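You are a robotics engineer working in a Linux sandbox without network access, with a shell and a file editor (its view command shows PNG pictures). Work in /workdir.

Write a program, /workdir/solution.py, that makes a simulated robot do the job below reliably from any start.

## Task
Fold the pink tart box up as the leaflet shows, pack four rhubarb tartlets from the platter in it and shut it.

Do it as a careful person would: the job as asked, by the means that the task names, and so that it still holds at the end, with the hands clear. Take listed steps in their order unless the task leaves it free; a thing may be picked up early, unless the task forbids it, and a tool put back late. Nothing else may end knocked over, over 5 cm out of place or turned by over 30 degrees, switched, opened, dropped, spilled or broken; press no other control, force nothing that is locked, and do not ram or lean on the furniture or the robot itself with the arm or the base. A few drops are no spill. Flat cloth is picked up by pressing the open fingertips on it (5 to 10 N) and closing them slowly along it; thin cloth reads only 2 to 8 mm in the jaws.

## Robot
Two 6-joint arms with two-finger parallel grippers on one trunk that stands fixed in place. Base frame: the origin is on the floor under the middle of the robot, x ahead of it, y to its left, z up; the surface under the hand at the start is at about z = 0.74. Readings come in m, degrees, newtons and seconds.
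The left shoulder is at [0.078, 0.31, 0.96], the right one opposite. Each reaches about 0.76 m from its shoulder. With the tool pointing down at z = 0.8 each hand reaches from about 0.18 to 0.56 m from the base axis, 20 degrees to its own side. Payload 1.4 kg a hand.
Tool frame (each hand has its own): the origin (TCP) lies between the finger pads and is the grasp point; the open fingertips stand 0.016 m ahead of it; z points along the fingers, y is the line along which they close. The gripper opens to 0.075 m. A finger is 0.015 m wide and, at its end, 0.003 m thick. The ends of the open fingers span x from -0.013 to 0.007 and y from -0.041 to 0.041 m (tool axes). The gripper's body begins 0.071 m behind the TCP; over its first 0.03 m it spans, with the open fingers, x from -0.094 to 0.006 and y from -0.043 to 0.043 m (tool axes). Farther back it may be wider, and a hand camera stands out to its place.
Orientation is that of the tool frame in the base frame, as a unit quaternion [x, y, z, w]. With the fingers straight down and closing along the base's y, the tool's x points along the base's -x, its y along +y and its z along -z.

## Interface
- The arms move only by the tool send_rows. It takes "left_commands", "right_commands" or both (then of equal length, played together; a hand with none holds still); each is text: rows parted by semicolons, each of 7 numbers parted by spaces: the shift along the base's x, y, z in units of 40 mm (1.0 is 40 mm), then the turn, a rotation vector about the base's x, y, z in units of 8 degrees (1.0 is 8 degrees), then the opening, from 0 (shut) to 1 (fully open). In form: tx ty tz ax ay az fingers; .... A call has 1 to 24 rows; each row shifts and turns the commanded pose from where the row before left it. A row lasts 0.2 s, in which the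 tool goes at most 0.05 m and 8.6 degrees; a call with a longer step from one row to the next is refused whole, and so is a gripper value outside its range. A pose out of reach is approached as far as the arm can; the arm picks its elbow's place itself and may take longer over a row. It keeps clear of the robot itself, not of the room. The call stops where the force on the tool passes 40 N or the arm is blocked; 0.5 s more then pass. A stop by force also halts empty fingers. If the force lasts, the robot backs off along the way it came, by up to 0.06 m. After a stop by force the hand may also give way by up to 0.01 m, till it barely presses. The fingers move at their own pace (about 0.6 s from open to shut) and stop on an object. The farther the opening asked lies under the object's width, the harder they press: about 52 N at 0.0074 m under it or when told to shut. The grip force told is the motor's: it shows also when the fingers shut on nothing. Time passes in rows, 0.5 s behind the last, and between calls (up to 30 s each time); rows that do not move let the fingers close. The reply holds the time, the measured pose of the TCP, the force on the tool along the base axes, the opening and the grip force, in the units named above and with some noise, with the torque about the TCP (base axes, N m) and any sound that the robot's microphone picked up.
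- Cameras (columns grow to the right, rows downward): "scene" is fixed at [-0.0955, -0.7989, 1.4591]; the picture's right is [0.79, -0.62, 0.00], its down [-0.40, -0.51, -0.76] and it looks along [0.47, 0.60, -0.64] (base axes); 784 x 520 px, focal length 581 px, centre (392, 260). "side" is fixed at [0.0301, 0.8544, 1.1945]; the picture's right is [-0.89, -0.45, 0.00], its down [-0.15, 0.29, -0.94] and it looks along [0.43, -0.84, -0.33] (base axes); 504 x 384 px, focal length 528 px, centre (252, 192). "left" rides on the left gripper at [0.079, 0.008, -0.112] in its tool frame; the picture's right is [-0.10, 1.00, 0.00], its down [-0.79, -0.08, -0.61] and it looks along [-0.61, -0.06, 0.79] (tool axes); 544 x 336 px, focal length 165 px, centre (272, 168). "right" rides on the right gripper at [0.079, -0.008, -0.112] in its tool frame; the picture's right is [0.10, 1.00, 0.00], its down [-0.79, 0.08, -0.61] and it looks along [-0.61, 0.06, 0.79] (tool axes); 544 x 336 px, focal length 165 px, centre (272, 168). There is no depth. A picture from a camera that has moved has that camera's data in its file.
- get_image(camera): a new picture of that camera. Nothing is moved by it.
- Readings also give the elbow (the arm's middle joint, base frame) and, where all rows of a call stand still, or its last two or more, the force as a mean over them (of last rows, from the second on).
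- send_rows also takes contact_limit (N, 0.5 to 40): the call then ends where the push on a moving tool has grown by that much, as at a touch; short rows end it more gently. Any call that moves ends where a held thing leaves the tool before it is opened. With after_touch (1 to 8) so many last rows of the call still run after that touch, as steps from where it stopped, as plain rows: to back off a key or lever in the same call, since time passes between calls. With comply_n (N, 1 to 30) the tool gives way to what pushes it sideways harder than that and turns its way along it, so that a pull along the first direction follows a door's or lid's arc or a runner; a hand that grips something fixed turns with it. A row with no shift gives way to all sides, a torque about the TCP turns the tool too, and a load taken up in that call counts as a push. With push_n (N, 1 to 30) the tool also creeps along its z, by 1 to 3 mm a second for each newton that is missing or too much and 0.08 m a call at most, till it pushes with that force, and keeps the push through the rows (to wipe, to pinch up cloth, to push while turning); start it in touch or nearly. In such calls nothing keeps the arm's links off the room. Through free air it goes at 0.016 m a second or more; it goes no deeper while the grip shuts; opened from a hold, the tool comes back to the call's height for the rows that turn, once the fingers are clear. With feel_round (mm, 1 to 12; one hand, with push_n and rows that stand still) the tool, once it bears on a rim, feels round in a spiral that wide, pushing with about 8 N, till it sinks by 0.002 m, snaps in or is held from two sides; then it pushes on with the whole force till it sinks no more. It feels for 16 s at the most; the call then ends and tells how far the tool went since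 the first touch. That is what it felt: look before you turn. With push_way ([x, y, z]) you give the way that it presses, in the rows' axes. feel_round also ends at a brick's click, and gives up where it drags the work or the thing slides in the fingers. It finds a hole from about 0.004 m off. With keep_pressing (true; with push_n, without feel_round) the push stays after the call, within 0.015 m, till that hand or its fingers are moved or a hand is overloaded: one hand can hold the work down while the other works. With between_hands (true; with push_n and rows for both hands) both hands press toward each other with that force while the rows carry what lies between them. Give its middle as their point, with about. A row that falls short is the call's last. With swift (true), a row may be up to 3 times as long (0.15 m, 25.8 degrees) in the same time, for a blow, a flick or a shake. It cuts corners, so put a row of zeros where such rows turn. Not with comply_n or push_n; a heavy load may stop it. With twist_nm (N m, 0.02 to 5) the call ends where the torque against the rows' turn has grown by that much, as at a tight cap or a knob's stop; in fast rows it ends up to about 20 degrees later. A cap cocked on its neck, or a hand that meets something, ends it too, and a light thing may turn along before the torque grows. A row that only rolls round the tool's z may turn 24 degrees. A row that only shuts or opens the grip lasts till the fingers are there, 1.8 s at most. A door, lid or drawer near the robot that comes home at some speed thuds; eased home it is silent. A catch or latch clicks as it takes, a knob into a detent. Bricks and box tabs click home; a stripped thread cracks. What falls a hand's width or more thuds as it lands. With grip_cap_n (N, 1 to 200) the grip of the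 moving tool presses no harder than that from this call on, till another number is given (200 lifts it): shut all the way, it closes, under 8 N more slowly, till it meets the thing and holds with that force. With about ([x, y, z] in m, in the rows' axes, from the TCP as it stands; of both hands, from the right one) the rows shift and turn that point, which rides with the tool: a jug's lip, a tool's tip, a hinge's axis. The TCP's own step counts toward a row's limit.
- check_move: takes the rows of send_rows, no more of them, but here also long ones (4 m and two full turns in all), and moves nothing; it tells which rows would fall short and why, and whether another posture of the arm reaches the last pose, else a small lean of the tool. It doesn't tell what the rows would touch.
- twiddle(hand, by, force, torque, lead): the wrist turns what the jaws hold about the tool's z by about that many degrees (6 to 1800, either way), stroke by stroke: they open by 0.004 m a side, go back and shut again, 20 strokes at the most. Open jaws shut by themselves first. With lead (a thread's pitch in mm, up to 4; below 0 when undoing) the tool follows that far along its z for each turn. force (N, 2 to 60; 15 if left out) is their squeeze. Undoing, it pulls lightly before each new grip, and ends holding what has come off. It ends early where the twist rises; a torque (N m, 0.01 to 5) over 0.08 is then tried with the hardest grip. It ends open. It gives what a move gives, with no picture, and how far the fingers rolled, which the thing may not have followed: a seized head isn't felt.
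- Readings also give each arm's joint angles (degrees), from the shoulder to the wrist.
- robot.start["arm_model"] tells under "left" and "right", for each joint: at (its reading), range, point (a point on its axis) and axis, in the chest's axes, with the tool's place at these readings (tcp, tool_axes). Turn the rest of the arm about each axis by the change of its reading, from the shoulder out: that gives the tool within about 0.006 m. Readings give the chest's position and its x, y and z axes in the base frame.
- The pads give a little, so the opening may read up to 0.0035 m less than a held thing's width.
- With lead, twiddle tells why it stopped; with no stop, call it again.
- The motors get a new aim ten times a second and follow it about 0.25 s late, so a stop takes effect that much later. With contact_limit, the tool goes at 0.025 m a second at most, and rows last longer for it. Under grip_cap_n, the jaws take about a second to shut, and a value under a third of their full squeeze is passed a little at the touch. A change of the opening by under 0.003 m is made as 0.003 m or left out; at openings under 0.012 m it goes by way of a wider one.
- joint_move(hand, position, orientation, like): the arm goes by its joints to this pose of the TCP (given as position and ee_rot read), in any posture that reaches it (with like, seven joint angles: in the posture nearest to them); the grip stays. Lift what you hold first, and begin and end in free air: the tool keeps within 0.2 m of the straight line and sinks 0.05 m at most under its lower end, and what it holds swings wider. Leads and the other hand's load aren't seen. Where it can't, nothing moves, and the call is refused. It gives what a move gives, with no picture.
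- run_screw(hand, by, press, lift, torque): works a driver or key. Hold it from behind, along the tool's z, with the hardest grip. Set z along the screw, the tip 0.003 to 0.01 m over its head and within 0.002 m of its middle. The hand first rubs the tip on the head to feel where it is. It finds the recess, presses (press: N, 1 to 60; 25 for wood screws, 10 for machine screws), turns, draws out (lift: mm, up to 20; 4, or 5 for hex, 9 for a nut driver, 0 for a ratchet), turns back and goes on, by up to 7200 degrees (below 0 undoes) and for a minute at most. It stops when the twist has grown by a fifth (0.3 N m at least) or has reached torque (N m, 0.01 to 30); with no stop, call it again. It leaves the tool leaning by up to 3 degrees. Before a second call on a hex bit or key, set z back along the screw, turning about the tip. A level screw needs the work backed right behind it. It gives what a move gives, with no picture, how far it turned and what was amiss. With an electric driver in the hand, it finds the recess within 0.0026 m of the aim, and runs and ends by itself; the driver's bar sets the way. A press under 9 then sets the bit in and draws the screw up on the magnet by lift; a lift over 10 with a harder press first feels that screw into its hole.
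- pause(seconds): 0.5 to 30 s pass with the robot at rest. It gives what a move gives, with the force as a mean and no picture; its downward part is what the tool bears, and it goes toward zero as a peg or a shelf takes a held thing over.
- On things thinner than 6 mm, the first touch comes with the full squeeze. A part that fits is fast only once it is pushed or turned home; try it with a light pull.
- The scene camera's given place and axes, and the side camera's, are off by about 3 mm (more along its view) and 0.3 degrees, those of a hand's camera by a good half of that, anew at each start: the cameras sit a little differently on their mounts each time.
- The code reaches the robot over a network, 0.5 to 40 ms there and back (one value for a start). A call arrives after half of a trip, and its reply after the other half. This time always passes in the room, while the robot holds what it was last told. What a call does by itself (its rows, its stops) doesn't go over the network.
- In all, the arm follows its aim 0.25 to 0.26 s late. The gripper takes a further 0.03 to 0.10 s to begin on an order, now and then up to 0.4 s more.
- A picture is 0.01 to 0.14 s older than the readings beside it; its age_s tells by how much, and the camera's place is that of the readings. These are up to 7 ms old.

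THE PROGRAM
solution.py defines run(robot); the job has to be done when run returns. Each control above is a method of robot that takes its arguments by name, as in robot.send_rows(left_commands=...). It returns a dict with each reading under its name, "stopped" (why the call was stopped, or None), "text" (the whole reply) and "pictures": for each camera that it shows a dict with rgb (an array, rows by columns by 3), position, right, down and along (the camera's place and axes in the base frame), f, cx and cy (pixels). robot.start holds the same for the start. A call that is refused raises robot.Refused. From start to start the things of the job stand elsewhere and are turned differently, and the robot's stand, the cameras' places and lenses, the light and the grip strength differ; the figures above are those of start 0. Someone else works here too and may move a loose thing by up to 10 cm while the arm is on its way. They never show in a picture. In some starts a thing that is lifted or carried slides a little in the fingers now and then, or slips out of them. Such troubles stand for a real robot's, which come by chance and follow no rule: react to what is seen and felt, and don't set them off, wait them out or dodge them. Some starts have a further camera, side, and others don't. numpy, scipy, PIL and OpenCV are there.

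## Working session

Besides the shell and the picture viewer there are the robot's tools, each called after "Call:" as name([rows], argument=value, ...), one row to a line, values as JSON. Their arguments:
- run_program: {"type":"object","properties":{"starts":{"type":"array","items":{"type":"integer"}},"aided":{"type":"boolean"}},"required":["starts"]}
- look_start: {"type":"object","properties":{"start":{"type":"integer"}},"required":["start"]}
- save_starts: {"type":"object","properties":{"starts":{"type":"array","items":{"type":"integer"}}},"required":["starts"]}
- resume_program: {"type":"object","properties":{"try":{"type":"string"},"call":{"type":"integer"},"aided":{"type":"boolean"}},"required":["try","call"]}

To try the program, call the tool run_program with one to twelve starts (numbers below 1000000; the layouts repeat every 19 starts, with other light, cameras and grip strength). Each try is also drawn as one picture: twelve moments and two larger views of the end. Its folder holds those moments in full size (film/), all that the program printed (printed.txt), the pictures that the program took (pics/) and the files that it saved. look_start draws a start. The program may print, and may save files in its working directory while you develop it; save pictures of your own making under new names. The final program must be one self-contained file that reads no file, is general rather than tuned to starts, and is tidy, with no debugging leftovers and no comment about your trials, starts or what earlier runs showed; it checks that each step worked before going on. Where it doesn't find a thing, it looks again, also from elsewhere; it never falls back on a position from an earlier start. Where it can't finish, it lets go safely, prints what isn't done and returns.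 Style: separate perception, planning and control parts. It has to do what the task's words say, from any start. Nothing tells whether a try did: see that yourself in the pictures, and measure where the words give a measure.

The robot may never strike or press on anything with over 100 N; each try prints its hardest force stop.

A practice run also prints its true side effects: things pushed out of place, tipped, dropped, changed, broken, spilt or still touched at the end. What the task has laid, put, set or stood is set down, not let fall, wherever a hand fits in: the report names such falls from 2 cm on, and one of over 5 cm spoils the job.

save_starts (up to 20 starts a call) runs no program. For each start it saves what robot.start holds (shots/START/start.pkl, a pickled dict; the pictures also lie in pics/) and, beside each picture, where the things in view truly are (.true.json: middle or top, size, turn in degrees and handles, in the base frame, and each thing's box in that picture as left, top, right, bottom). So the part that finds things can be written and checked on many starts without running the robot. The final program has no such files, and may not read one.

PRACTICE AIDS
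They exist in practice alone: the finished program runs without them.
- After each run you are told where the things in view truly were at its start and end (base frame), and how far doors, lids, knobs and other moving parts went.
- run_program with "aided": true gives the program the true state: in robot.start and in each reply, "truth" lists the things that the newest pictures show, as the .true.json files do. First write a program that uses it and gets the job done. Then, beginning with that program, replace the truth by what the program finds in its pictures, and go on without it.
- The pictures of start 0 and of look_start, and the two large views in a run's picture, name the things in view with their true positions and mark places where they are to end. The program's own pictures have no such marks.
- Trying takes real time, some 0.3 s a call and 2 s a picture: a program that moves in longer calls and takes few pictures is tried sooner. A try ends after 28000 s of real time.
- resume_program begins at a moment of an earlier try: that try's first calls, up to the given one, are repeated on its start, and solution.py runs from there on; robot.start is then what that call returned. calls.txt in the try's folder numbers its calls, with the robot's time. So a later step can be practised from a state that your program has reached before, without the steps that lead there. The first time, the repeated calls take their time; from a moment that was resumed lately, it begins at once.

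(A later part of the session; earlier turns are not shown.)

Call:
run_program(starts=[205,206,60,67,212,213,214,217], aided=true)

```text
start 205: the program ran to its end; ended at 1201 s after 580 calls; force stops 0; side effects: none; picture: runs/095_start205/film.png
truly, at the start (base frame, m): pink tart box middle [0.35, -0.138, 0.741], turned 176.0 degrees; rhubarb tartlet middle [0.497, 0.259, 0.76], turned -78.0 degrees; pink tart box inside top [0.35, -0.14, 0.743], turned 176.0 degrees; rhubarb tartlet middle [0.395, 0.18, 0.76], turned 171.0 degrees; rhubarb tartlet middle [0.482, 0.166, 0.76], turned -152.0 degrees; rhubarb tartlet middle [0.41, 0.273, 0.76], turned -115.0 degrees; pink tart box right front ear middle [0.247, -0.014, 0.741], turned to -0.0 degrees (shut 90.0, open 0.0); pink tart box front wall middle [0.358, -0.022, 0.741], turned to -0.0 degrees (shut 90.0, open 0.0); pink tart box wall top middle [0.36, 0.006, 0.741], turned to -0.0 degrees (shut 90.0, open 0.0); platter middle [0.446, 0.219, 0.744], turned -9.0 degrees; pink tart box inner wall middle [0.362, 0.034, 0.741], turned to 0.0 degrees (shut 90.0, open 0.0); pink tart box right side middle [0.239, -0.131, 0.741], turned to 0.0 degrees (shut 90.0, open 0.0); pink tart box left front ear middle [0.47, -0.029, 0.741], turned to -0.0 degrees (shut 90.0, open 0.0); pink tart box right back ear middle [0.231, -0.247, 0.741], turned to 0.0 degrees (shut 90.0, open 0.0); pink tart box left side middle [0.462, -0.146, 0.741], turned to 0.0 degrees (shut 90.0, open 0.0); pink tart box back wall middle [0.342, -0.255, 0.741], turned to -0.0 degrees (shut 90.0, open 0.0)
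truly, at the end (base frame, m): pink tart box middle [0.4, -0.105, 0.741], turned -169.0 degrees; pink tart box inside top [0.4, -0.107, 0.743], turned -169.0 degrees; pink tart box right back ear middle [0.359, -0.203, 0.767], turned to 89.8 degrees (shut 90.0, open 0.0); pink tart box back wall middle [0.418, -0.196, 0.767], turned to 87.8 degrees (shut 90.0, open 0.0); platter middle [0.446, 0.219, 0.744], turned -9.0 degrees; pink tart box right lid wing middle [0.321, -0.125, 0.769], turned to 93.6 degrees (shut 90.0, open 0.0); pink tart box right side middle [0.315, -0.122, 0.767], turned to 89.6 degrees (shut 90.0, open 0.0); pink tart box lid middle [0.401, -0.112, 0.788], turned to 94.4 degrees (shut 90.0, open 0.0); gift crate middle [0.545, 0.62, 0.76], turned -90.0 degrees; pink tart box left lid wing middle [0.481, -0.094, 0.769], turned to 90.1 degrees (shut 90.0, open 0.0); pink tart box left side middle [0.485, -0.088, 0.767], turned to 89.6 degrees (shut 90.0, open 0.0); pink tart box wall top middle [0.382, -0.018, 0.792], turned to 88.4 degrees (shut 90.0, open 0.0); pink tart box lid flap middle [0.384, -0.027, 0.764], turned to 85.4 degrees (shut 90.0, open 0.0); pink tart box inner wall middle [0.383, -0.022, 0.767], turned to 90.7 degrees (shut 90.0, open 0.0)
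truly, parts that move: pink tart box right front ear turns from 90 (shut) to 0 (open) degrees: -0 at the start, -0.1 to 158.2 on the way, 89.6 at the end; pink tart box front wall turns from 90 (shut) to 0 (open) degrees: -0 at the start, -1.2 to 90.7 on the way, 89.4 at the end; pink tart box wall top turns from 90 (shut) to 0 (open) degrees: -0 at the start, -1.2 to 89.6 on the way, 88.4 at the end; pink tart box inner wall turns from 90 (shut) to 0 (open) degrees: 0 at the start, 0 to 134.7 on the way, 90.7 at the end; pink tart box right side turns from 90 (shut) to 0 (open) degrees: 0 at the start, 0 to 132.5 on the way, 89.6 at the end; pink tart box left front ear turns from 90 (shut) to 0 (open) degrees: -0 at the start, -0 to 145.9 on the way, 89.6 at the end; pink tart box right back ear turns from 90 (shut) to 0 (open) degrees: 0 at the start, -0.1 to 158.3 on the way, 89.8 at the end; pink tart box left side turns from 90 (shut) to 0 (open) degrees: 0 at the start, 0 to 131.8 on the way, 89.6 at the end
packing tartlet 1: the tartlet is not where it was
DONE shut

start 206: the program ran to its end; ended at 1243 s after 643 calls; force stops 1, the hardest at 40 N; side effects: none; picture: runs/095_start206/film.png
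truly, at the start (base frame, m): pink tart box middle [0.365, -0.046, 0.741], turned -169.0 degrees; rhubarb tartlet middle [0.386, 0.232, 0.76], turned -79.0 degrees; pink tart box inside top [0.365, -0.047, 0.743], turned -169.0 degrees; rhubarb tartlet middle [0.37, 0.319, 0.76], turned -42.0 degrees; rhubarb tartlet middle [0.294, 0.215, 0.76], turned -5.0 degrees; rhubarb tartlet middle [0.278, 0.302, 0.76], turned 32.0 degrees; pink tart box right front ear middle [0.233, 0.049, 0.741], turned to -0.0 degrees (shut 90.0, open 0.0); platter middle [0.332, 0.267, 0.744], turned 101.0 degrees; pink tart box front wall middle [0.343, 0.069, 0.741], turned to -0.0 degrees (shut 90.0, open 0.0); pink tart box wall top middle [0.338, 0.097, 0.741], turned to -0.0 degrees (shut 90.0, open 0.0); pink tart box inner wall middle [0.333, 0.124, 0.741], turned to 0.0 degrees (shut 90.0, open 0.0); pink tart box right side middle [0.255, -0.066, 0.741], turned to 0.0 degrees (shut 90.0, open 0.0); pink tart box left front ear middle [0.453, 0.09, 0.741], turned to -0.0 degrees (shut 90.0, open 0.0); pink tart box left side middle [0.474, -0.025, 0.741], turned to 0.0 degrees (shut 90.0, open 0.0); pink tart box right back ear middle [0.276, -0.18, 0.741], turned to 0.0 degrees (shut 90.0, open 0.0); pink tart box back wall middle [0.386, -0.161, 0.741], turned to -0.0 degrees (shut 90.0, open 0.0)
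truly, at the end (base frame, m): pink tart box middle [0.418, -0.062, 0.741], turned -163.0 degrees; pink tart box inside top [0.419, -0.063, 0.743], turned -163.0 degrees; platter middle [0.332, 0.267, 0.744], turned 101.0 degrees; pink tart box right back ear middle [0.388, -0.163, 0.767], turned to 89.5 degrees (shut 90.0, open 0.0); pink tart box back wall middle [0.445, -0.15, 0.767], turned to 87.9 degrees (shut 90.0, open 0.0); pink tart box right lid wing middle [0.341, -0.09, 0.769], turned to 91.5 degrees (shut 90.0, open 0.0); pink tart box right side middle [0.335, -0.087, 0.767], turned to 89.6 degrees (shut 90.0, open 0.0); pink tart box lid middle [0.42, -0.068, 0.788], turned to 94.3 degrees (shut 90.0, open 0.0); pink tart box wall top middle [0.392, 0.023, 0.792], turned to 88.2 degrees (shut 90.0, open 0.0); gift crate middle [0.545, 0.67, 0.76], turned -90.0 degrees; pink tart box front wall middle [0.391, 0.026, 0.767], turned to 89.4 degrees (shut 90.0, open 0.0)
truly, parts that move: pink tart box right front ear turns from 90 (shut) to 0 (open) degrees: -0 at the start, -0.9 to 159 on the way, 89.6 at the end; pink tart box front wall turns from 90 (shut) to 0 (open) degrees: -0 at the start, -2.2 to 91 on the way, 89.4 at the end; pink tart box wall top turns from 90 (shut) to 0 (open) degrees: -0 at the start, -0.5 to 89.4 on the way, 88.2 at the end; pink tart box inner wall turns from 90 (shut) to 0 (open) degrees: 0 at the start, -0.2 to 137.4 on the way, 91 at the end; pink tart box right side turns from 90 (shut) to 0 (open) degrees: 0 at the start, 0 to 134.1 on the way, 89.6 at the end; pink tart box left front ear turns from 90 (shut) to 0 (open) degrees: -0 at the start, -0 to 158.1 on the way, 89.6 at the end; pink tart box left side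 turns from 90 (shut) to 0 (open) degrees: 0 at the start, 0 to 133 on the way, 89.6 at the end; pink tart box right back ear turns from 90 (shut) to 0 (open) degrees: 0 at the start, 0 to 158.4 on the way, 89.5 at the end
folding the near panel: the squeeze was stopped
folding the near front ear: the box has been moved
folding the flap panel: the jaws are empty
raising the back wall: something is in the way of the lid
packing tartlet 2: the tartlet is not where it was
DONE shut

start 60: the program ran to its end; ended at 1048 s after 536 calls; force stops 0; side effects: none; picture: runs/095_start60/film.png
truly, at the start (base frame, m): pink tart box middle [0.438, -0.09, 0.741], turned 162.0 degrees; rhubarb tartlet middle [0.54, 0.21, 0.76], turned 65.0 degrees; pink tart box inside top [0.438, -0.092, 0.743], turned 162.0 degrees; rhubarb tartlet middle [0.668, 0.212, 0.76], turned -46.0 degrees; rhubarb tartlet middle [0.6, 0.147, 0.76], turned 28.0 degrees; rhubarb tartlet middle [0.608, 0.275, 0.76], turned -9.0 degrees; pink tart box right side middle [0.332, -0.056, 0.741], turned to -0.0 degrees (shut 90.0, open 0.0); pink tart box right back ear middle [0.297, -0.167, 0.741], turned to 0.0 degrees (shut 90.0, open 0.0); pink tart box back wall middle [0.403, -0.201, 0.741], turned to -0.0 degrees (shut 90.0, open 0.0); pink tart box right front ear middle [0.368, 0.056, 0.741], turned to -0.0 degrees (shut 90.0, open 0.0); pink tart box front wall middle [0.474, 0.021, 0.741], turned to -0.0 degrees (shut 90.0, open 0.0); pink tart box inner wall middle [0.491, 0.075, 0.741], turned to -0.0 degrees (shut 90.0, open 0.0); pink tart box right lid wing middle [0.271, -0.28, 0.741], turned to 0.0 degrees (shut 90.0, open 0.0); pink tart box wall top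 middle [0.483, 0.048, 0.741], turned to -0.0 degrees (shut 90.0, open 0.0); pink tart box left side middle [0.545, -0.124, 0.741], turned to -0.0 degrees (shut 90.0, open 0.0); pink tart box lid middle [0.369, -0.308, 0.741], turned to -0.0 degrees (shut 90.0, open 0.0)
truly, at the end (base frame, m): pink tart box middle [0.388, -0.1, 0.741], turned -170.0 degrees; pink tart box inside top [0.388, -0.102, 0.743], turned -170.0 degrees; pink tart box back wall middle [0.403, -0.192, 0.767], turned to 87.6 degrees (shut 90.0, open 0.0); pink tart box right lid wing middle [0.308, -0.118, 0.769], turned to 91.2 degrees (shut 90.0, open 0.0); pink tart box right side middle [0.303, -0.115, 0.767], turned to 91.5 degrees (shut 90.0, open 0.0); pink tart box lid middle [0.389, -0.107, 0.788], turned to 94.5 degrees (shut 90.0, open 0.0); pink tart box left side middle [0.473, -0.086, 0.767], turned to 89.6 degrees (shut 90.0, open 0.0); platter middle [0.604, 0.211, 0.744], turned 134.0 degrees; pink tart box wall top middle [0.373, -0.013, 0.792], turned to 86.1 degrees (shut 90.0, open 0.0); pink tart box lid flap middle [0.374, -0.021, 0.764], turned to 85.2 degrees (shut 90.0, open 0.0)
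truly, parts that move: pink tart box right side turns from 90 (shut) to 0 (open) degrees: -0 at the start, -0 to 134.3 on the way, 91.5 at the end; pink tart box right back ear turns from 90 (shut) to 0 (open) degrees: 0 at the start, -0.1 to 158.8 on the way, 89.5 at the end; pink tart box back wall turns from 90 (shut) to 0 (open) degrees: -0 at the start, -1.8 to 90.5 on the way, 87.6 at the end; pink tart box right front ear turns from 90 (shut) to 0 (open) degrees: -0 at the start, -0.2 to 151 on the way, 89.6 at the end; pink tart box front wall turns from 90 (shut) to 0 (open) degrees: -0 at the start, -0.8 to 90.7 on the way, 89.4 at the end; pink tart box inner wall turns from 90 (shut) to 0 (open) degrees: -0 at the start, -0.3 to 133.4 on the way, 93.1 at the end; pink tart box right lid wing turns from 90 (shut) to 0 (open) degrees: 0 at the start, 0 to 158.9 on the way, 91.2 at the end; pink tart box wall top turns from 90 (shut) to 0 (open) degrees: -0 at the start, -0 to 87.3 on the way, 86.1 at the end
raising the back wall: something is in the way of the lid
DONE shut

start 67: the program ran to its end; ended at 1156 s after 630 calls; force stops 1, the hardest at 40 N; side effects: tartlet broken; picture: runs/095_start67/film.png
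truly, at the start (base frame, m): pink tart box middle [0.483, -0.306, 0.741], turned 156.0 degrees; rhubarb tartlet middle [0.597, 0.004, 0.76], turned -177.0 degrees; pink tart box inside top [0.482, -0.307, 0.743], turned 156.0 degrees; rhubarb tartlet middle [0.65, 0.082, 0.76], turned -103.0 degrees; rhubarb tartlet middle [0.577, 0.132, 0.76], turned -140.0 degrees; rhubarb tartlet middle [0.524, 0.054, 0.76], turned 146.0 degrees; pink tart box right front ear middle [0.428, -0.153, 0.741], turned to -0.0 degrees (shut 90.0, open 0.0); pink tart box right side middle [0.381, -0.26, 0.741], turned to 0.0 degrees (shut 90.0, open 0.0); pink tart box right back ear middle [0.334, -0.367, 0.741], turned to 0.0 degrees (shut 90.0, open 0.0); pink tart box front wall middle [0.53, -0.199, 0.741], turned to -0.0 degrees (shut 90.0, open 0.0); pink tart box wall top middle [0.542, -0.173, 0.741], turned to -0.0 degrees (shut 90.0, open 0.0); platter middle [0.587, 0.068, 0.744], turned -34.0 degrees; pink tart box inner wall middle [0.553, -0.147, 0.741], turned to 0.0 degrees (shut 90.0, open 0.0); pink tart box back wall middle [0.436, -0.412, 0.741], turned to -0.0 degrees (shut 90.0, open 0.0); pink tart box right lid wing middle [0.296, -0.476, 0.741], turned to 0.0 degrees (shut 90.0, open 0.0); pink tart box left front ear middle [0.632, -0.243, 0.741], turned to -0.0 degrees (shut 90.0, open 0.0)
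truly, at the end (base frame, m): pink tart box middle [0.354, -0.166, 0.741], turned -167.0 degrees; pink tart box inside top [0.354, -0.168, 0.743], turned -167.0 degrees; pink tart box right back ear middle [0.317, -0.266, 0.767], turned to 89.7 degrees (shut 90.0, open 0.0); pink tart box back wall middle [0.375, -0.256, 0.767], turned to 87.6 degrees (shut 90.0, open 0.0); pink tart box right lid wing middle [0.275, -0.189, 0.769], turned to 91.0 degrees (shut 90.0, open 0.0); pink tart box right side middle [0.269, -0.186, 0.767], turned to 89.6 degrees (shut 90.0, open 0.0); pink tart box lid middle [0.355, -0.173, 0.788], turned to 94.5 degrees (shut 90.0, open 0.0); pink tart box left side middle [0.438, -0.146, 0.767], turned to 89.6 degrees (shut 90.0, open 0.0); pink tart box wall top middle [0.333, -0.08, 0.792], turned to 87.2 degrees (shut 90.0, open 0.0); pink tart box lid flap middle [0.335, -0.088, 0.764], turned to 85.2 degrees (shut 90.0, open 0.0); pink tart box inner wall middle [0.334, -0.084, 0.767], turned to 92.0 degrees (shut 90.0, open 0.0); pink tart box front wall middle [0.333, -0.077, 0.767], turned to 89.4 degrees (shut 90.0, open 0.0); gift crate middle [0.645, 0.47, 0.76], turned -90.0 degrees
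truly, parts that move: pink tart box right front ear turns from 90 (shut) to 0 (open) degrees: -0 at the start, -0.2 to 159 on the way, 89.6 at the end; pink tart box right side turns from 90 (shut) to 0 (open) degrees: 0 at the start, 0 to 134.3 on the way, 89.6 at the end; pink tart box right back ear turns from 90 (shut) to 0 (open) degrees: 0 at the start, -0.3 to 158.5 on the way, 89.7 at the end; pink tart box front wall turns from 90 (shut) to 0 (open) degrees: -0 at the start, -1.4 to 90.7 on the way, 89.4 at the end; pink tart box wall top turns from 90 (shut) to 0 (open) degrees: -0 at the start, -0.9 to 87.4 on the way, 87.2 at the end; pink tart box inner wall turns from 90 (shut) to 0 (open) degrees: 0 at the start, 0 to 137.1 on the way, 92 at the end; pink tart box back wall turns from 90 (shut) to 0 (open) degrees: -0 at the start, -1.8 to 90.5 on the way, 87.6 at the end; pink tart box right lid wing turns from 90 (shut) to 0 (open) degrees: 0 at the start, 0 to 158.2 on the way, 91 at the end
folding the near panel: the jaws are empty
folding the near panel: the jaws are empty
folding the far panel: the squeeze was stopped
folding the inner panel: the jaws are empty
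folding the far wing panel: the jaws are empty
DONE shut

start 212: the program ran to its end; ended at 1160 s after 588 calls; force stops 0; side effects: none; picture: runs/095_start212/film.png
truly, at the start (base frame, m): pink tart box middle [0.438, -0.09, 0.741], turned 162.0 degrees; rhubarb tartlet middle [0.54, 0.21, 0.76], turned 65.0 degrees; pink tart box inside top [0.438, -0.092, 0.743], turned 162.0 degrees; rhubarb tartlet middle [0.668, 0.212, 0.76], turned -46.0 degrees; rhubarb tartlet middle [0.6, 0.147, 0.76], turned 28.0 degrees; rhubarb tartlet middle [0.608, 0.275, 0.76], turned -9.0 degrees; pink tart box right side middle [0.332, -0.056, 0.741], turned to -0.0 degrees (shut 90.0, open 0.0); pink tart box right back ear middle [0.297, -0.167, 0.741], turned to 0.0 degrees (shut 90.0, open 0.0); pink tart box back wall middle [0.403, -0.201, 0.741], turned to -0.0 degrees (shut 90.0, open 0.0); pink tart box right front ear middle [0.368, 0.056, 0.741], turned to -0.0 degrees (shut 90.0, open 0.0); pink tart box right lid wing middle [0.271, -0.28, 0.741], turned to 0.0 degrees (shut 90.0, open 0.0); pink tart box front wall middle [0.474, 0.021, 0.741], turned to -0.0 degrees (shut 90.0, open 0.0); pink tart box lid middle [0.369, -0.308, 0.741], turned to -0.0 degrees (shut 90.0, open 0.0); pink tart box wall top middle [0.483, 0.048, 0.741], turned to -0.0 degrees (shut 90.0, open 0.0); pink tart box left side middle [0.545, -0.124, 0.741], turned to -0.0 degrees (shut 90.0, open 0.0); pink tart box left back ear middle [0.509, -0.235, 0.741], turned to 0.0 degrees (shut 90.0, open 0.0)
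truly, at the end (base frame, m): pink tart box middle [0.4, -0.085, 0.741], turned -162.0 degrees; pink tart box inside top [0.401, -0.086, 0.743], turned -162.0 degrees; pink tart box back wall middle [0.428, -0.173, 0.767], turned to 87.6 degrees (shut 90.0, open 0.0); pink tart box right lid wing middle [0.324, -0.114, 0.769], turned to 92.0 degrees (shut 90.0, open 0.0); pink tart box right side middle [0.318, -0.111, 0.767], turned to 91.4 degrees (shut 90.0, open 0.0); pink tart box lid middle [0.402, -0.092, 0.788], turned to 94.6 degrees (shut 90.0, open 0.0); platter middle [0.604, 0.211, 0.744], turned 134.0 degrees
truly, parts that move: pink tart box right side turns from 90 (shut) to 0 (open) degrees: -0 at the start, -0 to 132.1 on the way, 91.4 at the end; pink tart box right back ear turns from 90 (shut) to 0 (open) degrees: 0 at the start, -0.2 to 159.3 on the way, 89.5 at the end; pink tart box back wall turns from 90 (shut) to 0 (open) degrees: -0 at the start, -1.9 to 90.5 on the way, 87.6 at the end; pink tart box right front ear turns from 90 (shut) to 0 (open) degrees: -0 at the start, -0.3 to 152.8 on the way, 89.6 at the end; pink tart box right lid wing turns from 90 (shut) to 0 (open) degrees: 0 at the start, 0 to 159.9 on the way, 92 at the end; pink tart box front wall turns from 90 (shut) to 0 (open) degrees: -0 at the start, -5 to 90.6 on the way, 89.4 at the end; pink tart box lid turns from 90 (shut) to 0 (open) degrees: -0 at the start, -1 to 94.6 on the way, 94.6 at the end; pink tart box wall top turns from 90 (shut) to 0 (open) degrees: -0 at the start, -0 to 89.1 on the way, 88.6 at the end
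folding the near front ear: the box has been moved
raising the back wall: something is in the way of the lid
DONE shut

start 213: the program ran to its end; ended at 1130 s after 583 calls; force stops 1, the hardest at 40 N; side effects: none; picture: runs/095_start213/film.png
truly, at the start (base frame, m): pink tart box middle [0.436, -0.278, 0.741], turned 174.0 degrees; rhubarb tartlet middle [0.429, 0.124, 0.76], turned 63.0 degrees; pink tart box inside top [0.435, -0.279, 0.743], turned 174.0 degrees; rhubarb tartlet middle [0.499, 0.186, 0.76], turned -11.0 degrees; rhubarb tartlet middle [0.557, 0.12, 0.76], turned -48.0 degrees; rhubarb tartlet middle [0.487, 0.058, 0.76], turned 26.0 degrees; pink tart box right front ear middle [0.337, -0.149, 0.741], turned to -0.0 degrees (shut 90.0, open 0.0); pink tart box right side middle [0.324, -0.266, 0.741], turned to 0.0 degrees (shut 90.0, open 0.0); pink tart box front wall middle [0.448, -0.161, 0.741], turned to -0.0 degrees (shut 90.0, open 0.0); pink tart box wall top middle [0.451, -0.133, 0.741], turned to -0.0 degrees (shut 90.0, open 0.0); pink tart box inner wall middle [0.454, -0.105, 0.741], turned to 0.0 degrees (shut 90.0, open 0.0); pink tart box right back ear middle [0.312, -0.381, 0.741], turned to 0.0 degrees (shut 90.0, open 0.0); pink tart box left front ear middle [0.559, -0.172, 0.741], turned to -0.0 degrees (shut 90.0, open 0.0); pink tart box back wall middle [0.423, -0.394, 0.741], turned to -0.0 degrees (shut 90.0, open 0.0); pink tart box left side middle [0.547, -0.289, 0.741], turned to 0.0 degrees (shut 90.0, open 0.0); gift crate middle [0.545, 0.52, 0.76], turned -90.0 degrees
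truly, at the end (base frame, m): pink tart box middle [0.384, -0.101, 0.741], turned -175.0 degrees; pink tart box inside top [0.384, -0.103, 0.743], turned -175.0 degrees; pink tart box right back ear middle [0.333, -0.195, 0.767], turned to 89.6 degrees (shut 90.0, open 0.0); pink tart box back wall middle [0.392, -0.194, 0.767], turned to 87.6 degrees (shut 90.0, open 0.0); pink tart box right lid wing middle [0.303, -0.113, 0.77], turned to 90.9 degrees (shut 90.0, open 0.0); pink tart box right side middle [0.297, -0.109, 0.767], turned to 89.5 degrees (shut 90.0, open 0.0); pink tart box lid middle [0.384, -0.108, 0.789], turned to 93.9 degrees (shut 90.0, open 0.0); gift crate middle [0.545, 0.52, 0.76], turned -90.0 degrees; platter middle [0.493, 0.122, 0.744], turned 132.0 degrees; pink tart box left side middle [0.47, -0.094, 0.767], turned to 89.5 degrees (shut 90.0, open 0.0); pink tart box wall top middle [0.376, -0.013, 0.792], turned to 87.3 degrees (shut 90.0, open 0.0)
truly, parts that move: pink tart box right front ear turns from 90 (shut) to 0 (open) degrees: -0 at the start, -0.2 to 159 on the way, 89.6 at the end; pink tart box right side turns from 90 (shut) to 0 (open) degrees: 0 at the start, 0 to 133.5 on the way, 89.5 at the end; pink tart box front wall turns from 90 (shut) to 0 (open) degrees: -0 at the start, -1.5 to 90.7 on the way, 89.4 at the end; pink tart box wall top turns from 90 (shut) to 0 (open) degrees: -0 at the start, -1.5 to 87.7 on the way, 87.3 at the end; pink tart box inner wall turns from 90 (shut) to 0 (open) degrees: 0 at the start, 0 to 136.6 on the way, 91.8 at the end; pink tart box right back ear turns from 90 (shut) to 0 (open) degrees: 0 at the start, -0.7 to 157.7 on the way, 89.6 at the end; pink tart box left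 front ear turns from 90 (shut) to 0 (open) degrees: -0 at the start, -1.4 to 157.4 on the way, 89.6 at the end; pink tart box back wall turns from 90 (shut) to 0 (open) degrees: -0 at the start, -1.8 to 90.5 on the way, 87.6 at the end
folding the near panel: the jaws are empty
folding the near panel: the squeeze was stopped
DONE shut

start 214: the program ran to its end; ended at 1239 s after 618 calls; force stops 1, the hardest at 40 N; side effects: none; picture: runs/095_start214/film.png
truly, at the start (base frame, m): pink tart box middle [0.291, -0.227, 0.741], turned 149.0 degrees; rhubarb tartlet middle [0.31, 0.145, 0.76], turned -41.0 degrees; pink tart box inside top [0.291, -0.229, 0.743], turned 149.0 degrees; rhubarb tartlet middle [0.232, 0.104, 0.76], turned -78.0 degrees; rhubarb tartlet middle [0.354, 0.062, 0.76], turned -115.0 degrees; rhubarb tartlet middle [0.276, 0.021, 0.76], turned -152.0 degrees; platter middle [0.293, 0.083, 0.744], turned 28.0 degrees; pink tart box right front ear middle [0.257, -0.069, 0.741], turned to 0.0 degrees (shut 90.0, open 0.0); pink tart box inner wall middle [0.382, -0.079, 0.741], turned to -0.0 degrees (shut 90.0, open 0.0); pink tart box wall top middle [0.367, -0.103, 0.741], turned to -0.0 degrees (shut 90.0, open 0.0); pink tart box front wall middle [0.352, -0.127, 0.741], turned to -0.0 degrees (shut 90.0, open 0.0); pink tart box right side middle [0.196, -0.169, 0.741], turned to 0.0 degrees (shut 90.0, open 0.0); pink tart box left side middle [0.387, -0.285, 0.741], turned to -0.0 degrees (shut 90.0, open 0.0); pink tart box left front ear middle [0.448, -0.185, 0.741], turned to -0.0 degrees (shut 90.0, open 0.0); pink tart box back wall middle [0.231, -0.327, 0.741], turned to -0.0 degrees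 (shut 90.0, open 0.0); pink tart box right back ear middle [0.136, -0.268, 0.741], turned to 0.0 degrees (shut 90.0, open 0.0)
truly, at the end (base frame, m): pink tart box middle [0.395, -0.146, 0.741], turned -168.0 degrees; pink tart box inside top [0.395, -0.148, 0.743], turned -168.0 degrees; pink tart box right back ear middle [0.355, -0.244, 0.767], turned to 89.6 degrees (shut 90.0, open 0.0); pink tart box back wall middle [0.413, -0.237, 0.767], turned to 87.6 degrees (shut 90.0, open 0.0); pink tart box right lid wing middle [0.316, -0.167, 0.769], turned to 93.3 degrees (shut 90.0, open 0.0); pink tart box right side middle [0.31, -0.164, 0.767], turned to 89.6 degrees (shut 90.0, open 0.0); gift crate middle [0.495, 0.47, 0.76], turned -90.0 degrees; pink tart box lid middle [0.396, -0.153, 0.788], turned to 94.5 degrees (shut 90.0, open 0.0); platter middle [0.289, 0.091, 0.744], turned 25.0 degrees; pink tart box left side middle [0.479, -0.128, 0.767], turned to 89.6 degrees (shut 90.0, open 0.0); pink tart box wall top middle [0.377, -0.059, 0.792], turned to 88.0 degrees (shut 90.0, open 0.0); pink tart box lid flap middle [0.378, -0.067, 0.764], turned to 85.2 degrees (shut 90.0, open 0.0); pink tart box inner wall middle [0.377, -0.063, 0.767], turned to 91.1 degrees (shut 90.0, open 0.0); pink tart box front wall middle [0.376, -0.056, 0.767], turned to 89.4 degrees (shut 90.0, open 0.0); box leaflet middle [0.661, -0.224, 0.873], turned -98.0 degrees
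truly, parts that move: pink tart box right front ear turns from 90 (shut) to 0 (open) degrees: 0 at the start, -0.3 to 157.6 on the way, 89.6 at the end; pink tart box inner wall turns from 90 (shut) to 0 (open) degrees: -0 at the start, -0 to 139.1 on the way, 91.1 at the end; pink tart box wall top turns from 90 (shut) to 0 (open) degrees: -0 at the start, -1.9 to 88.3 on the way, 88 at the end; pink tart box front wall turns from 90 (shut) to 0 (open) degrees: -0 at the start, -3.3 to 90.8 on the way, 89.4 at the end; pink tart box right side turns from 90 (shut) to 0 (open) degrees: 0 at the start, 0 to 132.2 on the way, 89.6 at the end; pink tart box left side turns from 90 (shut) to 0 (open) degrees: -0 at the start, -0 to 132.4 on the way, 89.6 at the end; pink tart box left front ear turns from 90 (shut) to 0 (open) degrees: -0 at the start, -0.6 to 157.5 on the way, 89.6 at the end; pink tart box back wall turns from 90 (shut) to 0 (open) degrees: -0 at the start, -1.8 to 90.5 on the way, 87.6 at the end
folding the far panel: the jaws are empty
folding the inner panel: the jaws are empty
DONE shut

start 217: the program ran to its end; ended at 1172 s after 590 calls; force stops 1, the hardest at 40 N; side effects: none; picture: runs/095_start217/film.png
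truly, at the start (base frame, m): pink tart box middle [0.461, -0.28, 0.741], turned -174.0 degrees; rhubarb tartlet middle [0.473, 0.181, 0.76], turned 69.0 degrees; pink tart box inside top [0.461, -0.281, 0.743], turned -174.0 degrees; rhubarb tartlet middle [0.528, 0.065, 0.76], turned 180.0 degrees; rhubarb tartlet middle [0.56, 0.147, 0.76], turned 143.0 degrees; rhubarb tartlet middle [0.441, 0.099, 0.76], turned 106.0 degrees; pink tart box right front ear middle [0.338, -0.175, 0.741], turned to -0.0 degrees (shut 90.0, open 0.0); pink tart box inner wall middle [0.443, -0.108, 0.741], turned to -0.0 degrees (shut 90.0, open 0.0); pink tart box wall top middle [0.446, -0.135, 0.741], turned to -0.0 degrees (shut 90.0, open 0.0); pink tart box front wall middle [0.449, -0.164, 0.741], turned to -0.0 degrees (shut 90.0, open 0.0); pink tart box right side middle [0.35, -0.291, 0.741], turned to 0.0 degrees (shut 90.0, open 0.0); gift crate middle [0.545, 0.52, 0.76], turned -90.0 degrees; pink tart box left front ear middle [0.56, -0.151, 0.741], turned to -0.0 degrees (shut 90.0, open 0.0); platter middle [0.501, 0.123, 0.744], turned -111.0 degrees; pink tart box right back ear middle [0.362, -0.407, 0.741], turned to 0.0 degrees (shut 90.0, open 0.0); pink tart box left side middle [0.572, -0.268, 0.741], turned to 0.0 degrees (shut 90.0, open 0.0)
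truly, at the end (base frame, m): pink tart box middle [0.37, -0.072, 0.741], turned -170.0 degrees; pink tart box inside top [0.37, -0.074, 0.743], turned -170.0 degrees; pink tart box back wall middle [0.386, -0.164, 0.767], turned to 87.6 degrees (shut 90.0, open 0.0); gift crate middle [0.545, 0.52, 0.76], turned -90.0 degrees; pink tart box right lid wing middle [0.29, -0.091, 0.769], turned to 89.7 degrees (shut 90.0, open 0.0); pink tart box right side middle [0.285, -0.087, 0.767], turned to 91.5 degrees (shut 90.0, open 0.0); pink tart box lid middle [0.371, -0.079, 0.788], turned to 94.6 degrees (shut 90.0, open 0.0); platter middle [0.501, 0.123, 0.744], turned -111.0 degrees; pink tart box wall top middle [0.355, 0.015, 0.792], turned to 87.4 degrees (shut 90.0, open 0.0); pink tart box front wall middle [0.354, 0.018, 0.767], turned to 89.4 degrees (shut 90.0, open 0.0); pink tart box left side middle [0.455, -0.057, 0.767], turned to 89.6 degrees (shut 90.0, open 0.0); pink tart box inner wall middle [0.356, 0.011, 0.767], turned to 91.8 degrees (shut 90.0, open 0.0)
truly, parts that move: pink tart box right front ear turns from 90 (shut) to 0 (open) degrees: -0 at the start, -0.1 to 153.3 on the way, 89.6 at the end; pink tart box inner wall turns from 90 (shut) to 0 (open) degrees: -0 at the start, -0 to 139.6 on the way, 91.8 at the end; pink tart box wall top turns from 90 (shut) to 0 (open) degrees: -0 at the start, -0.9 to 87.9 on the way, 87.4 at the end; pink tart box front wall turns from 90 (shut) to 0 (open) degrees: -0 at the start, -2.9 to 90.7 on the way, 89.4 at the end; pink tart box right side turns from 90 (shut) to 0 (open) degrees: 0 at the start, 0 to 133.4 on the way, 91.5 at the end; pink tart box left front ear turns from 90 (shut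) to 0 (open) degrees: -0 at the start, -0 to 158.4 on the way, 89.6 at the end; pink tart box right back ear turns from 90 (shut) to 0 (open) degrees: 0 at the start, -1.4 to 159.2 on the way, 89.9 at the end; pink tart box left side turns from 90 (shut) to 0 (open) degrees: 0 at the start, 0 to 133.1 on the way, 89.6 at the end
folding the near wing panel: the jaws are empty
DONE shut
```

```bash
cd /workdir; grep -n -E '^==|=>|   !' runs/095_start67/trace.txt | tail -60; ls runs/095_start67 | head -40
```

```text
234:== 261 hold inner l0.2 404,-208,19
241:== 267 fold_ear near front ear r0.0 406,-209,20
250:=> 279 fold_ear near front ear r0.0 b2,-7,0 in=62 NF=93 N=77
251:=> CK fold_ears 279 509
253:== 280 hold pin r0.1 404,-213,19
260:== 285 lift_front inner l0.0 404,-214,19
278:=> 311 lift_front inner l0.0 b2,-6,0 in=59 fr=45
281:== 313 hold straddle r0.4 404,-215,19
282:== 313 hold near l0.2 404,-215,19
296:== 326 roll_in front l0.2 397,-218,18
314:   ! 343 heard click, click
321:=> 348 roll_in front l0.2 b4,-7,0 top=87 fr=89 in=92 NF=90 F=89 N=89
322:=> CK fold_front 348 642
323:== 348 raise_panel near wing r0.1 395,-218,17
338:=> 364 raise_panel near wing r0.1 b2,-6,0 NW=31
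339:== 364 crease near wing r0.0 401,-220,22
348:=> 375 crease near wing r0.0 b2,-6,0 NW=56
349:== 375 raise_panel far wing r0.3 400,-217,23
358:   ! 386 stopped row 15 (right hand): the arm was blocked (hand on something outside); the commanded pose is now the measured one
363:=> 389 raise_panel far wing r0.3 b-18,7,-5
364:=> PRINT 389 folding the far wing panel: the jaws are empty
371:== 402 raise_panel far wing r0.1 367,-215,21
386:=> 417 raise_panel far wing r0.1 b2,-5,0 FW=32
387:== 417 crease far wing r0.1 358,-217,17
396:=> 428 crease far wing r0.1 b2,-5,0 FW=54
397:== 428 raise_panel flap r0.0 347,-216,15
412:=> 443 raise_panel flap r0.0 b2,-4,0 flap=32
413:== 443 crease flap r0.0 337,-194,16
422:=> 454 crease flap r0.0 b2,-4,0 flap=60
423:== 454 move_box 331,-189,15
431:=> 463 move_box b3,-4,1
432:== 463 flatten near wing r0.0 348,-165,12
444:=> 479 flatten near wing r0.0 b2,-2,0 NW=91
445:== 479 flatten far wing r0.0 348,-167,12
457:=> 493 flatten far wing r0.0 b3,-2,0 FW=94
458:=> CK fold_lid 493 885
459:== 493 hold far l0.4 349,-168,12
465:== 498 lift_back flap r0.0 348,-168,12
474:=> 509 lift_back flap r0.0 b2,-3,0
475:== 509 raise_back grip r0.3 351,-166,11
482:=> 518 raise_back grip r0.3 b2,-2,0 bk=38
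484:=> CK fold_back 519 946
490:== 529 pack pick l-0.1 351,-164,13
502:=> 542 pack pick l-0.1 b4,-1,0
503:== 542 pack pick l-0.1 348,-164,13
508:   ! 550 stopped row 4 (left hand): the held thing left the tool; the commanded pose is now the measured one
516:=> 557 pack pick l-0.1 b4,1,0
517:== 557 pack pick l-0.5 348,-165,13
532:=> 574 pack pick l-0.5 b4,-2,0
533:== 574 pack pick l-0.5 348,-163,13
545:=> 586 pack pick l-0.5 b2,-3,0
550:=> CK pack 592 1069
551:== 592 hold stop l0.1 349,-160,13
555:== 595 shut_lid grip r0.2 347,-162,13
560:== 601 tuck front l0.0 347,-160,13
565:== 605 hold stop r0.1 349,-160,14
587:=> 628 tuck front l0.0 b3,-4,0 NB=90 bk=88 flap=85 lid=94
588:=> 628 shut_lid grip r0.2 b3,-4,0
589:=> CK shut 628 1145
590:=> PRINT 628 DONE shut
calls.txt
film
film.png
fold_back.ck
fold_ears.ck
fold_front.ck
fold_lid.ck
fold_sides.ck
p0003_left.pk
p0004_right.pk
p0005_scene.pk
p0006_side.pk
p0008_right.pk
p0011_right.pk
p0014_left.pk
p0016_left.pk
p0019_left.pk
p0020_right.pk
p0022_right.pk
p0034_left.pk
p0035_right.pk
p0036_scene.pk
p0037_side.pk
p0039_left.pk
p0040_right.pk
p0041_scene.pk
p0042_side.pk
p0045_right.pk
p0058_left.pk
p0059_right.pk
p0060_scene.pk
p0061_side.pk
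p0063_left.pk
p0064_right.pk
p0065_scene.pk
p0066_side.pk
p0069_right.pk
p0074_right.pk
p0075_scene.pk
p0076_side.pk
```

```bash
cd /workdir; cat src/i_job.py
```

```text
class Packing(Moves):
    """The motions that bring a tartlet into the box."""

    def pack(self, tartlet, spot, pick, place):
        """Take a tartlet (base frame) to a spot in the box. Returns where it then stands in the box."""
        rig, tracker, self.stroke = self.rig, self.tracker, place
        self.park(rig.other(rig.hands[pick.side]))
        hand = self.reach(pick)
        for height in (0.03, 0):
            seen = self.eyes.tartlets_near(hand.side, tartlet)
            if len(seen) == 0 or length(seen[0] - tartlet) > 0.02:
                raise Stuck("the tartlet is not where it was")
            down = shifted(tracker.box @ pick.tools[1], seen[0] - tartlet)
            rig.glide(hand, [shifted(down, 0.03 * Z), shifted(down, height * Z)], step=0.012)
        if hand.pose[2, 3] > down[2, 3] + 0.008:
            raise Stuck("a finger has landed on a tartlet")
        rig.settle(hand, down, 0.003, 2)
        rig.grip(hand, TART_GRIP, 4, grip_cap_n=3)
        for stroke, step in ((pick, 0.015), (place, 0.03)):
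            rig.glide(hand, tracker.box @ stroke.tools[0], step=step)
            if hand.width < TART_GRIP + 0.001 and hand.squeeze < 1.5:
                raise Stuck("the tartlet is not in the jaws")
        with contextlib.suppress(Stuck):
            self.eyes.look(hand.side)
        above, down = tracker.box @ place.tools
        rig.glide(hand, [above, shifted(down, -0.002 * Z)], step=0.01, rest=1)
        rig.glide(hand, [hand.target] * 2 + [above], TART_OPENING, step=0.015)
        seen = apply(inverse(tracker.box), self.eyes.tartlets_near(hand.side, apply(tracker.box, spot)))
        if len(seen) == 0 or length(seen[0] - spot) > ON_SPOT:
            raise Stuck("the tartlet is not in its place")
        return seen[0]


# =====================================================================================
# The job
# =====================================================================================

class Unfinished(Exception):
    """A step has failed in all its tries."""


class Job:
    """Folding, packing and shutting; each step is repeated until its result is seen."""
    EARS = ["near back ear", "far back ear", "far front ear", "near front ear"]
    WINGS = ["near wing", "far wing"]

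    def __init__(self, robot):
        self.rig = rig = Rig(robot)
        self.eyes, self.tracker, self.table = Eyes(rig), rig.tracker, Table()
        self.planner = Planner(self.tracker, self.table)
        self.folds, self.packing = Folds(rig, self.eyes, self.planner), Packing(rig, self.eyes, self.planner)
        self.loose, self.packed = [], {}

    @property
    def angles(self):
        return self.tracker.angles

    def attempt(self, what, action):
        try:
            action()
            return True
        except (Stuck, self.rig.robot.Refused) as reason:
            print(f"{what}: {reason}")
            return False

    def achieve(self, what, done, action, tries=8):
        """Repeat an action till it has worked, each time with other strokes if there are any."""
        for _ in range(tries):
            if done():
                return
            self.folds.stroke = self.packing.stroke = None
            if not self.attempt(what, action):
                self.recover(what)
            if not done():
                self.planner.failed += filter(None, [self.folds.stroke, self.packing.stroke])
        if not done():
            raise Unfinished(what)

    def recover(self, what):
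        """Back off and look at the whole box with all cameras, one hand's from above."""
        def look(choice):
            if choice is not None:
                self.folds.overlook(self.tracker["place"], choice)
            self.eyes.look(*SIDES, *self.eyes.fixed)

        self.attempt("backing off", self.folds.withdraw)
        self.attempt("looking again", lambda: look(None))
        if not any(self.attempt("looking from above", lambda: look(choice)) for choice in range(4)):
            raise Unfinished(what)

    def survey(self):
        """Find the blank and what is round it, and learn from it how the arms truly stand."""
        rig, eyes, folds, tracker = self.rig, self.eyes, self.folds, self.tracker
        for hand in rig.hands.values():
            folds.park(hand)
        pictures = eyes.pictures([*SIDES, *eyes.fixed])
        eyes.find_blank(pictures)
        self.table.survey(eyes.views(pictures), tracker["place"])
        pictures = pictures[2:]
        for side in reversed(SIDES):
            strokes, seen = folds.lookouts(tracker["place"], [side])[:12], 0
            while strokes and seen < 2:
                hand = folds.reach(strokes.pop(0))
                picture = rig.picture(side)
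                if tracker.update([picture]) > eyes.GOOD if seen else eyes.calibrate(picture):
                    pictures, seen = [*pictures, rig.masked(picture)], seen + 1
                strokes.sort(key=lambda s: -length(hand.arm.solve(tracker.box @ s.tools[0])[0] - hand.q))
            if not seen:
                raise Stuck(f"the {side} camera does not show the blank")
            folds.park(rig.hands[side])
        pictures += eyes.pictures(SIDES)
        self.table.platter = self.find_loose(pictures, len(SPOTS))[:, :2]
        self.table.survey(eyes.views(pictures), tracker["place"])

    def find_loose(self, pictures, count):
        """The tartlets outside the box; more pictures are added while fewer than `count` are seen."""
        for attempt in range(5):
            found = self.eyes.tartlets(pictures)
            if len(found) >= count:
                break
            hints = np.vstack([found[:, :2], self.table.platter])
            spot = hints.mean(0) if len(hints) and attempt < 3 else self.tracker["place"] + (0.45 - 0.08 * attempt) * Y
            pictures += self.eyes.pictures([self.packing.overlook(spot, attempt)])
        return found[:count]

    def fold_panel(self, name, degrees):
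        folds = self.folds

        def action():
            if slope_of(name, self.angles) < RAISED:
                folds.raise_panel(folds.prepare(pinch_step(self.angles, name)))
            if slope_of(name, self.angles) >= RAISED:
                folds.crease(folds.prepare(crease_step(self.angles, name, degrees)))

        least = rest_angle(degrees) - 12
        self.achieve(f"folding the {name} panel", lambda: slope_of(name, self.angles) > least, action)

    def fold_sides(self):
        """Raise the side walls, and crease the inner wall, by which the front wall is lifted later."""
        def trouble(name):
            choice = self.planner.choose(pinch_step(self.angles, name), self.tracker.box, 0.1)
            return choice[0].cost if choice else np.inf

        for name in sorted(("near", "far"), key=trouble):
            self.fold_panel(name, 135)
        self.fold_panel("inner", 120)

    def fold_ears(self, names=EARS, least=70):
        for k, name in enumerate(names):
            starts = itertools.cycle((None, 64, 58) if "front" in name else (None,))

            def action():
                later = (ear_step(self.angles, other) for other in names[k + 1:])
                self.folds.fold_ear(self.folds.prepare(ear_step(self.angles, name, next(starts)), later))

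            self.achieve(f"folding the {name}", lambda: self.angles[name] > least, action)

    def fold_front(self):
        folds = self.folds

        def action():
            if self.angles["front"] < HALF_UP:
                folds.lift_front(folds.prepare(lift_step(self.angles), [roll_step({**self.angles, "front": 50})]))
            if self.angles["front"] >= HALF_UP:
                folds.roll_in(folds.prepare(roll_step(self.angles)))

        self.achieve("locking the front wall", lambda: self.angles["front"] > 80, action)

    def fold_lid(self):
        """Crease the wings and the flap while the lid lies flat, and clear the back wall's way of ears."""
        folds = self.folds
        self.fold_ears(self.EARS[:2], 87)
        for name in self.WINGS:
            self.fold_panel(name, 100)
        self.fold_panel("flap", 110)
        for name in self.WINGS:
            self.achieve(f"folding the {name}", lambda: self.angles[name] > 90,
                         lambda: folds.flatten(folds.prepare(flatten_step(self.angles, name, 168))))

    def fold_back(self):
        folds = self.folds

        def action():
            later = [lid_step({**self.angles, "back": 21, "lid": 0}), tuck_step(self.angles)]
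            if slope_of("lid", self.angles) < 15:
                folds.lift_back(folds.prepare(back_step(self.angles), later))
            folds.raise_back(folds.prepare(lid_step(self.angles, LID_UP), later))
            folds.release()

        self.achieve("raising the back wall", lambda: self.angles["back"] > 31, action)

    def take_stock(self):
        """See which places in the box are taken, and where the other tartlets are."""
        eyes = self.eyes
        camera = self.packing.overlook(self.tracker["place"])
        eyes.look(camera)
        box, pictures = self.tracker.box, eyes.pictures([camera])
        view, strays = eyes.views(pictures)[0], []
        self.packed = {index: spot for index, spot in enumerate(SPOTS) if is_taken(*view, apply(box, spot))}
        for tartlet in find_tartlets(*view, TABLE + CARD):
            spot = apply(inverse(box), tartlet)
            distances = length(SPOTS - spot)
            if distances.min() < ON_SPOT:
                self.packed[distances.argmin()] = spot
            elif in_box(box, tartlet):
                strays.append(tartlet)
                self.packed = {k: at for k, at in self.packed.items() if length(at - spot) > 0.045}
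        missing = len(SPOTS) - len(self.packed) - len(strays)
        outside = self.find_loose(pictures + eyes.pictures(eyes.fixed), missing) if missing > 0 else []
        self.loose = strays + sorted(outside, key=lambda tartlet: -tartlet[0])
        if len(outside) == len(SPOTS):
            self.table.platter = outside[:, :2]

    def pack_one(self):
        planner, tracker = self.planner, self.tracker
        if not self.loose:
            self.take_stock()
        free = [index for index in range(len(SPOTS)) if index not in self.packed]
        if not free or not self.loose:
            return
        (tartlet, *rest), self.loose = self.loose, []
        if in_box(tracker.box, tartlet):
            free.sort(key=lambda index: length(apply(tracker.box, SPOTS[index]) - tartlet))
        packed = np.reshape(list(self.packed.values()), (-1, 3))
        for _ in range(3):
            spot, *others = apply(inverse(tracker.box), [tartlet, *rest])
            picks = planner.picks(spot, np.vstack([packed, *others]))
            steps = [tart_step(self.angles, SPOTS[index], np.delete(SPOTS, index, 0), TART_OPENING,
                               sorted({pick.grasp for pick in picks})) for index in free]
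            strokes = planner.transfer(picks, steps[0])
            if strokes:
                self.packed[free[0]] = self.packing.pack(tartlet, SPOTS[free[0]], *strokes)
                self.loose = rest
                if not rest:
                    self.take_stock()
                return
            self.packing.move_box(planner.best_place(steps))

    def pack(self):
        for count in range(1, len(SPOTS) + 1):
            self.achieve(f"packing tartlet {count}", lambda: len(self.packed) >= count, self.pack_one)

    def shut(self):
        folds = self.folds
        self.achieve("shutting the lid", lambda: slope_of("lid", self.angles) > 172,
                     lambda: folds.shut_lid(folds.prepare(lid_step(self.angles), [tuck_step(self.angles)])))

    def leave(self):
        self.attempt("letting go", self.folds.withdraw)
        for hand in self.rig.hands.values():
            self.attempt("clearing the hands", lambda: self.folds.park(hand))

    def carry_out(self):
        if not any(self.attempt("finding the box", self.survey) for _ in range(3)):
            raise Unfinished("finding the box")
        self.fold_sides()
        self.fold_ears()
        self.fold_front()
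        self.fold_lid()
        self.fold_back()
        self.pack()
        self.shut()


def run(robot):
    job = Job(robot)
    try:
        job.carry_out()
        print("The box is folded, packed and shut.")
    except Unfinished as step:
        print(f"Not done: {step}, and the steps after it.")
    finally:
        job.leave()
```

```bash
cd /workdir; sed -n 484,550p runs/095_start67/trace.txt | cut -c1-260; sed -n 540,560p runs/095_start67/calls.txt | cut -c1-500
```

```text
=> CK fold_back 519 946
520 travel l 41,571,223 d-1,-1,2 w32.0 F2,0,0 g0 b1,2,2 
522 travel r 5,-5,159 d-1,2,0 w74.9 F0,-1,1 g0 b1,2,2 
523 LOOK ri 89 e1,0,0 fr89-5 NB91+6 bk36+5 lid-1-4 
527 travel r -119,-216,221 d1,2,-1 w74.9 F1,0,-1 g0 b1,0,0 
528 travel l 254,232,158 d0,0,6 w74.9 F-1,1,0 g0 b1,0,0 
== 529 pack pick l-0.1 351,-164,13
530 travel l 340,174,90 d-2,-3,9 w74.9 F-4,1,2 g0 b1,0,0 
532 pack l 335,179,45 d-6,0,-4 w74.9 F1,0,1 g0 b1,0,0 
534 pack l 339,177,22 d-2,-2,4 w74.9 F-1,2,1 g0 b1,0,0 
535 pack l 340,178,19 d0,0,0 w74.9 F0,0,2 g0 b1,0,0 
536 pack l 341,178,16 d1,0,-3 w47.1 F-2,0,1 g4 b1,0,0 
537 pack l 339,178,69 d-3,1,-11 w46.8 F3,0,-1 g3 b1,0,0 
538 pack l 40,-40,79 d0,1,-2 w46.8 F-2,6,-1 g4 b1,0,0 
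539 LOOK le 70 e4,0,0 bk36+4 NB91+5 
   T 540 rhub 403,-197,755 tilt 0
540 pack l 40,-41,14 d0,1,2 w46.8 F0,0,1 g3 b4,-1,0 
541 pack l 39,-39,69 d-1,3,-11 w65.0 F1,0,-1 g0 b4,-1,0 
=> 542 pack pick l-0.1 b4,-1,0
== 542 pack pick l-0.1 348,-164,13
543 travel l 280,107,82 d5,2,2 w74.9 F-3,0,1 g0 b4,-1,0 
545 pack l 273,112,34 d-5,3,-15 w74.9 F1,-1,0 g0 b4,-1,0 
547 pack l 276,113,17 d-2,2,-2 w74.9 F1,0,0 g0 b4,-1,0 
549 pack l 281,109,20 d0,0,0 w74.9 F5,-2,0 g0 b4,-1,0 
   ! 550 stopped row 4 (left hand): the held thing left the tool; the commanded pose is now the measured one
551 pack l 277,111,13 d0,0,0 w45.8 F6,-2,1 g2 b4,-1,0 
552 pack l 271,109,67 d-4,4,-13 w45.8 F3,-1,-2 g2 b4,-1,0 
553 pack l -38,-39,80 d2,3,0 w45.8 F-3,4,0 g2 b4,-1,0 
554 LOOK le 69 e4,1,0 bk36+4 fr89-4 
   T 555 rhub 319,-210,755 tilt 0
555 pack l -41,-35,7 d-1,7,-4 w45.8 F-2,4,2 g1 b4,1,0 
556 pack l -39,-41,79 d0,0,-1 w64.7 F-1,2,0 g0 b4,1,0 
=> 557 pack pick l-0.1 b4,1,0
== 557 pack pick l-0.5 348,-165,13
558 travel l -38,-41,81 d0,0,0 w64.7 F1,-1,0 g0 b4,1,0 
559 travel l 270,250,56 d-12,7,-22 w74.9 F-2,1,-2 g0 b4,1,0 
560 travel l 270,249,57 d0,0,0 w74.9 F0,0,1 g0 b4,1,0 
561 travel l 283,242,82 d1,-2,4 w74.9 F4,-2,0 g0 b4,1,0 
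563 pack l 286,240,48 d-1,-2,2 w74.9 F0,0,2 g0 b4,1,0 
565 pack l 282,245,9 d-5,3,-7 w74.9 F-5,1,1 g0 b4,1,0 
567 pack l 288,242,19 d0,0,0 w74.9 F1,-1,0 g0 b4,1,0 
568 pack l 288,242,19 d0,0,0 w47.8 F0,0,0 g3 b4,1,0 
569 pack l 284,245,77 d1,2,-1 w47.8 F-1,0,-2 g3 b4,1,0 
570 pack l 35,30,79 d1,-3,1 w47.8 F0,0,0 g2 b4,1,0 
571 LOOK le 72 e4,-1,0 bk36+4 
   T 572 rhub 376,-125,755 tilt 0
572 pack l 35,32,12 d1,-1,2 w47.8 F0,-1,2 g2 b4,-2,0 
573 pack l 33,37,70 d-1,4,-8 w65.0 F0,-1,-2 g0 b4,-2,0 
=> 574 pack pick l-0.5 b4,-2,0
== 574 pack pick l-0.5 348,-163,13
575 travel l 214,181,72 d-1,2,-6 w74.9 F4,-1,-1 g0 b4,-2,0 
577 pack l 218,175,49 d1,0,3 w74.9 F0,0,1 g0 b4,-2,0 
579 pack l 218,176,18 d1,1,1 w74.9 F-1,0,0 g0 b4,-2,0 
579 pack l 218,176,18 d0,0,0 w74.9 F-1,0,0 g0 b4,-2,0 
580 pack l 218,176,15 d0,0,-3 w46.8 F0,1,2 g3 b4,-2,0 
581 pack l 212,182,68 d-3,4,-10 w46.8 F0,-1,-2 g3 b4,-2,0 
582 pack l -35,36,78 d0,3,0 w47.1 F-2,4,-1 g3 b4,-2,0 
583 LOOK le 63 e3,-3,0  
   T 584 rhub 308,-139,755 tilt 0
584 pack l -35,33,11 d0,0,2 w46.8 F0,1,2 g3 b2,-3,0 
585 pack l -35,35,71 d0,2,-7 w65.0 F0,-1,-2 g0 b2,-3,0 
=> 586 pack pick l-0.5 b2,-3,0
588 travel l 63,565,224 d0,0,2 w65.0 F2,0,1 g0 b2,-3,0 
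589 travel r -119,-220,225 d0,0,0 w74.9 F-1,0,0 g0 b2,-3,0 
590 travel r 8,-8,160 d1,-2,0 w74.9 F0,-1,1 g0 b2,-3,0 
591 LOOK ri 88 e3,-4,0 lid-1-4 
=> CK pack 592 1069
540 983.7 s send_rows
541 986.2 s send_rows
542 986.3 s get_image
543 991.1 s send_rows
544 991.1 s get_image
545 992.5 s send_rows
546 992.6 s get_image
547 994.4 s send_rows
548 995.3 s send_rows
549 996.3 s send_rows
550 999.9 s send_rows
551 1000.8 s send_rows
552 1002.8 s send_rows
553 1006.4 s send_rows
554 1006.4 s get_image
555 1009.3 s send_rows
556 1012.1 s send_rows
557 1012.1 s get_image
558 1013.3 s joint_move
559 1018.3 s send_rows
560 1019.1 s joint_move
```

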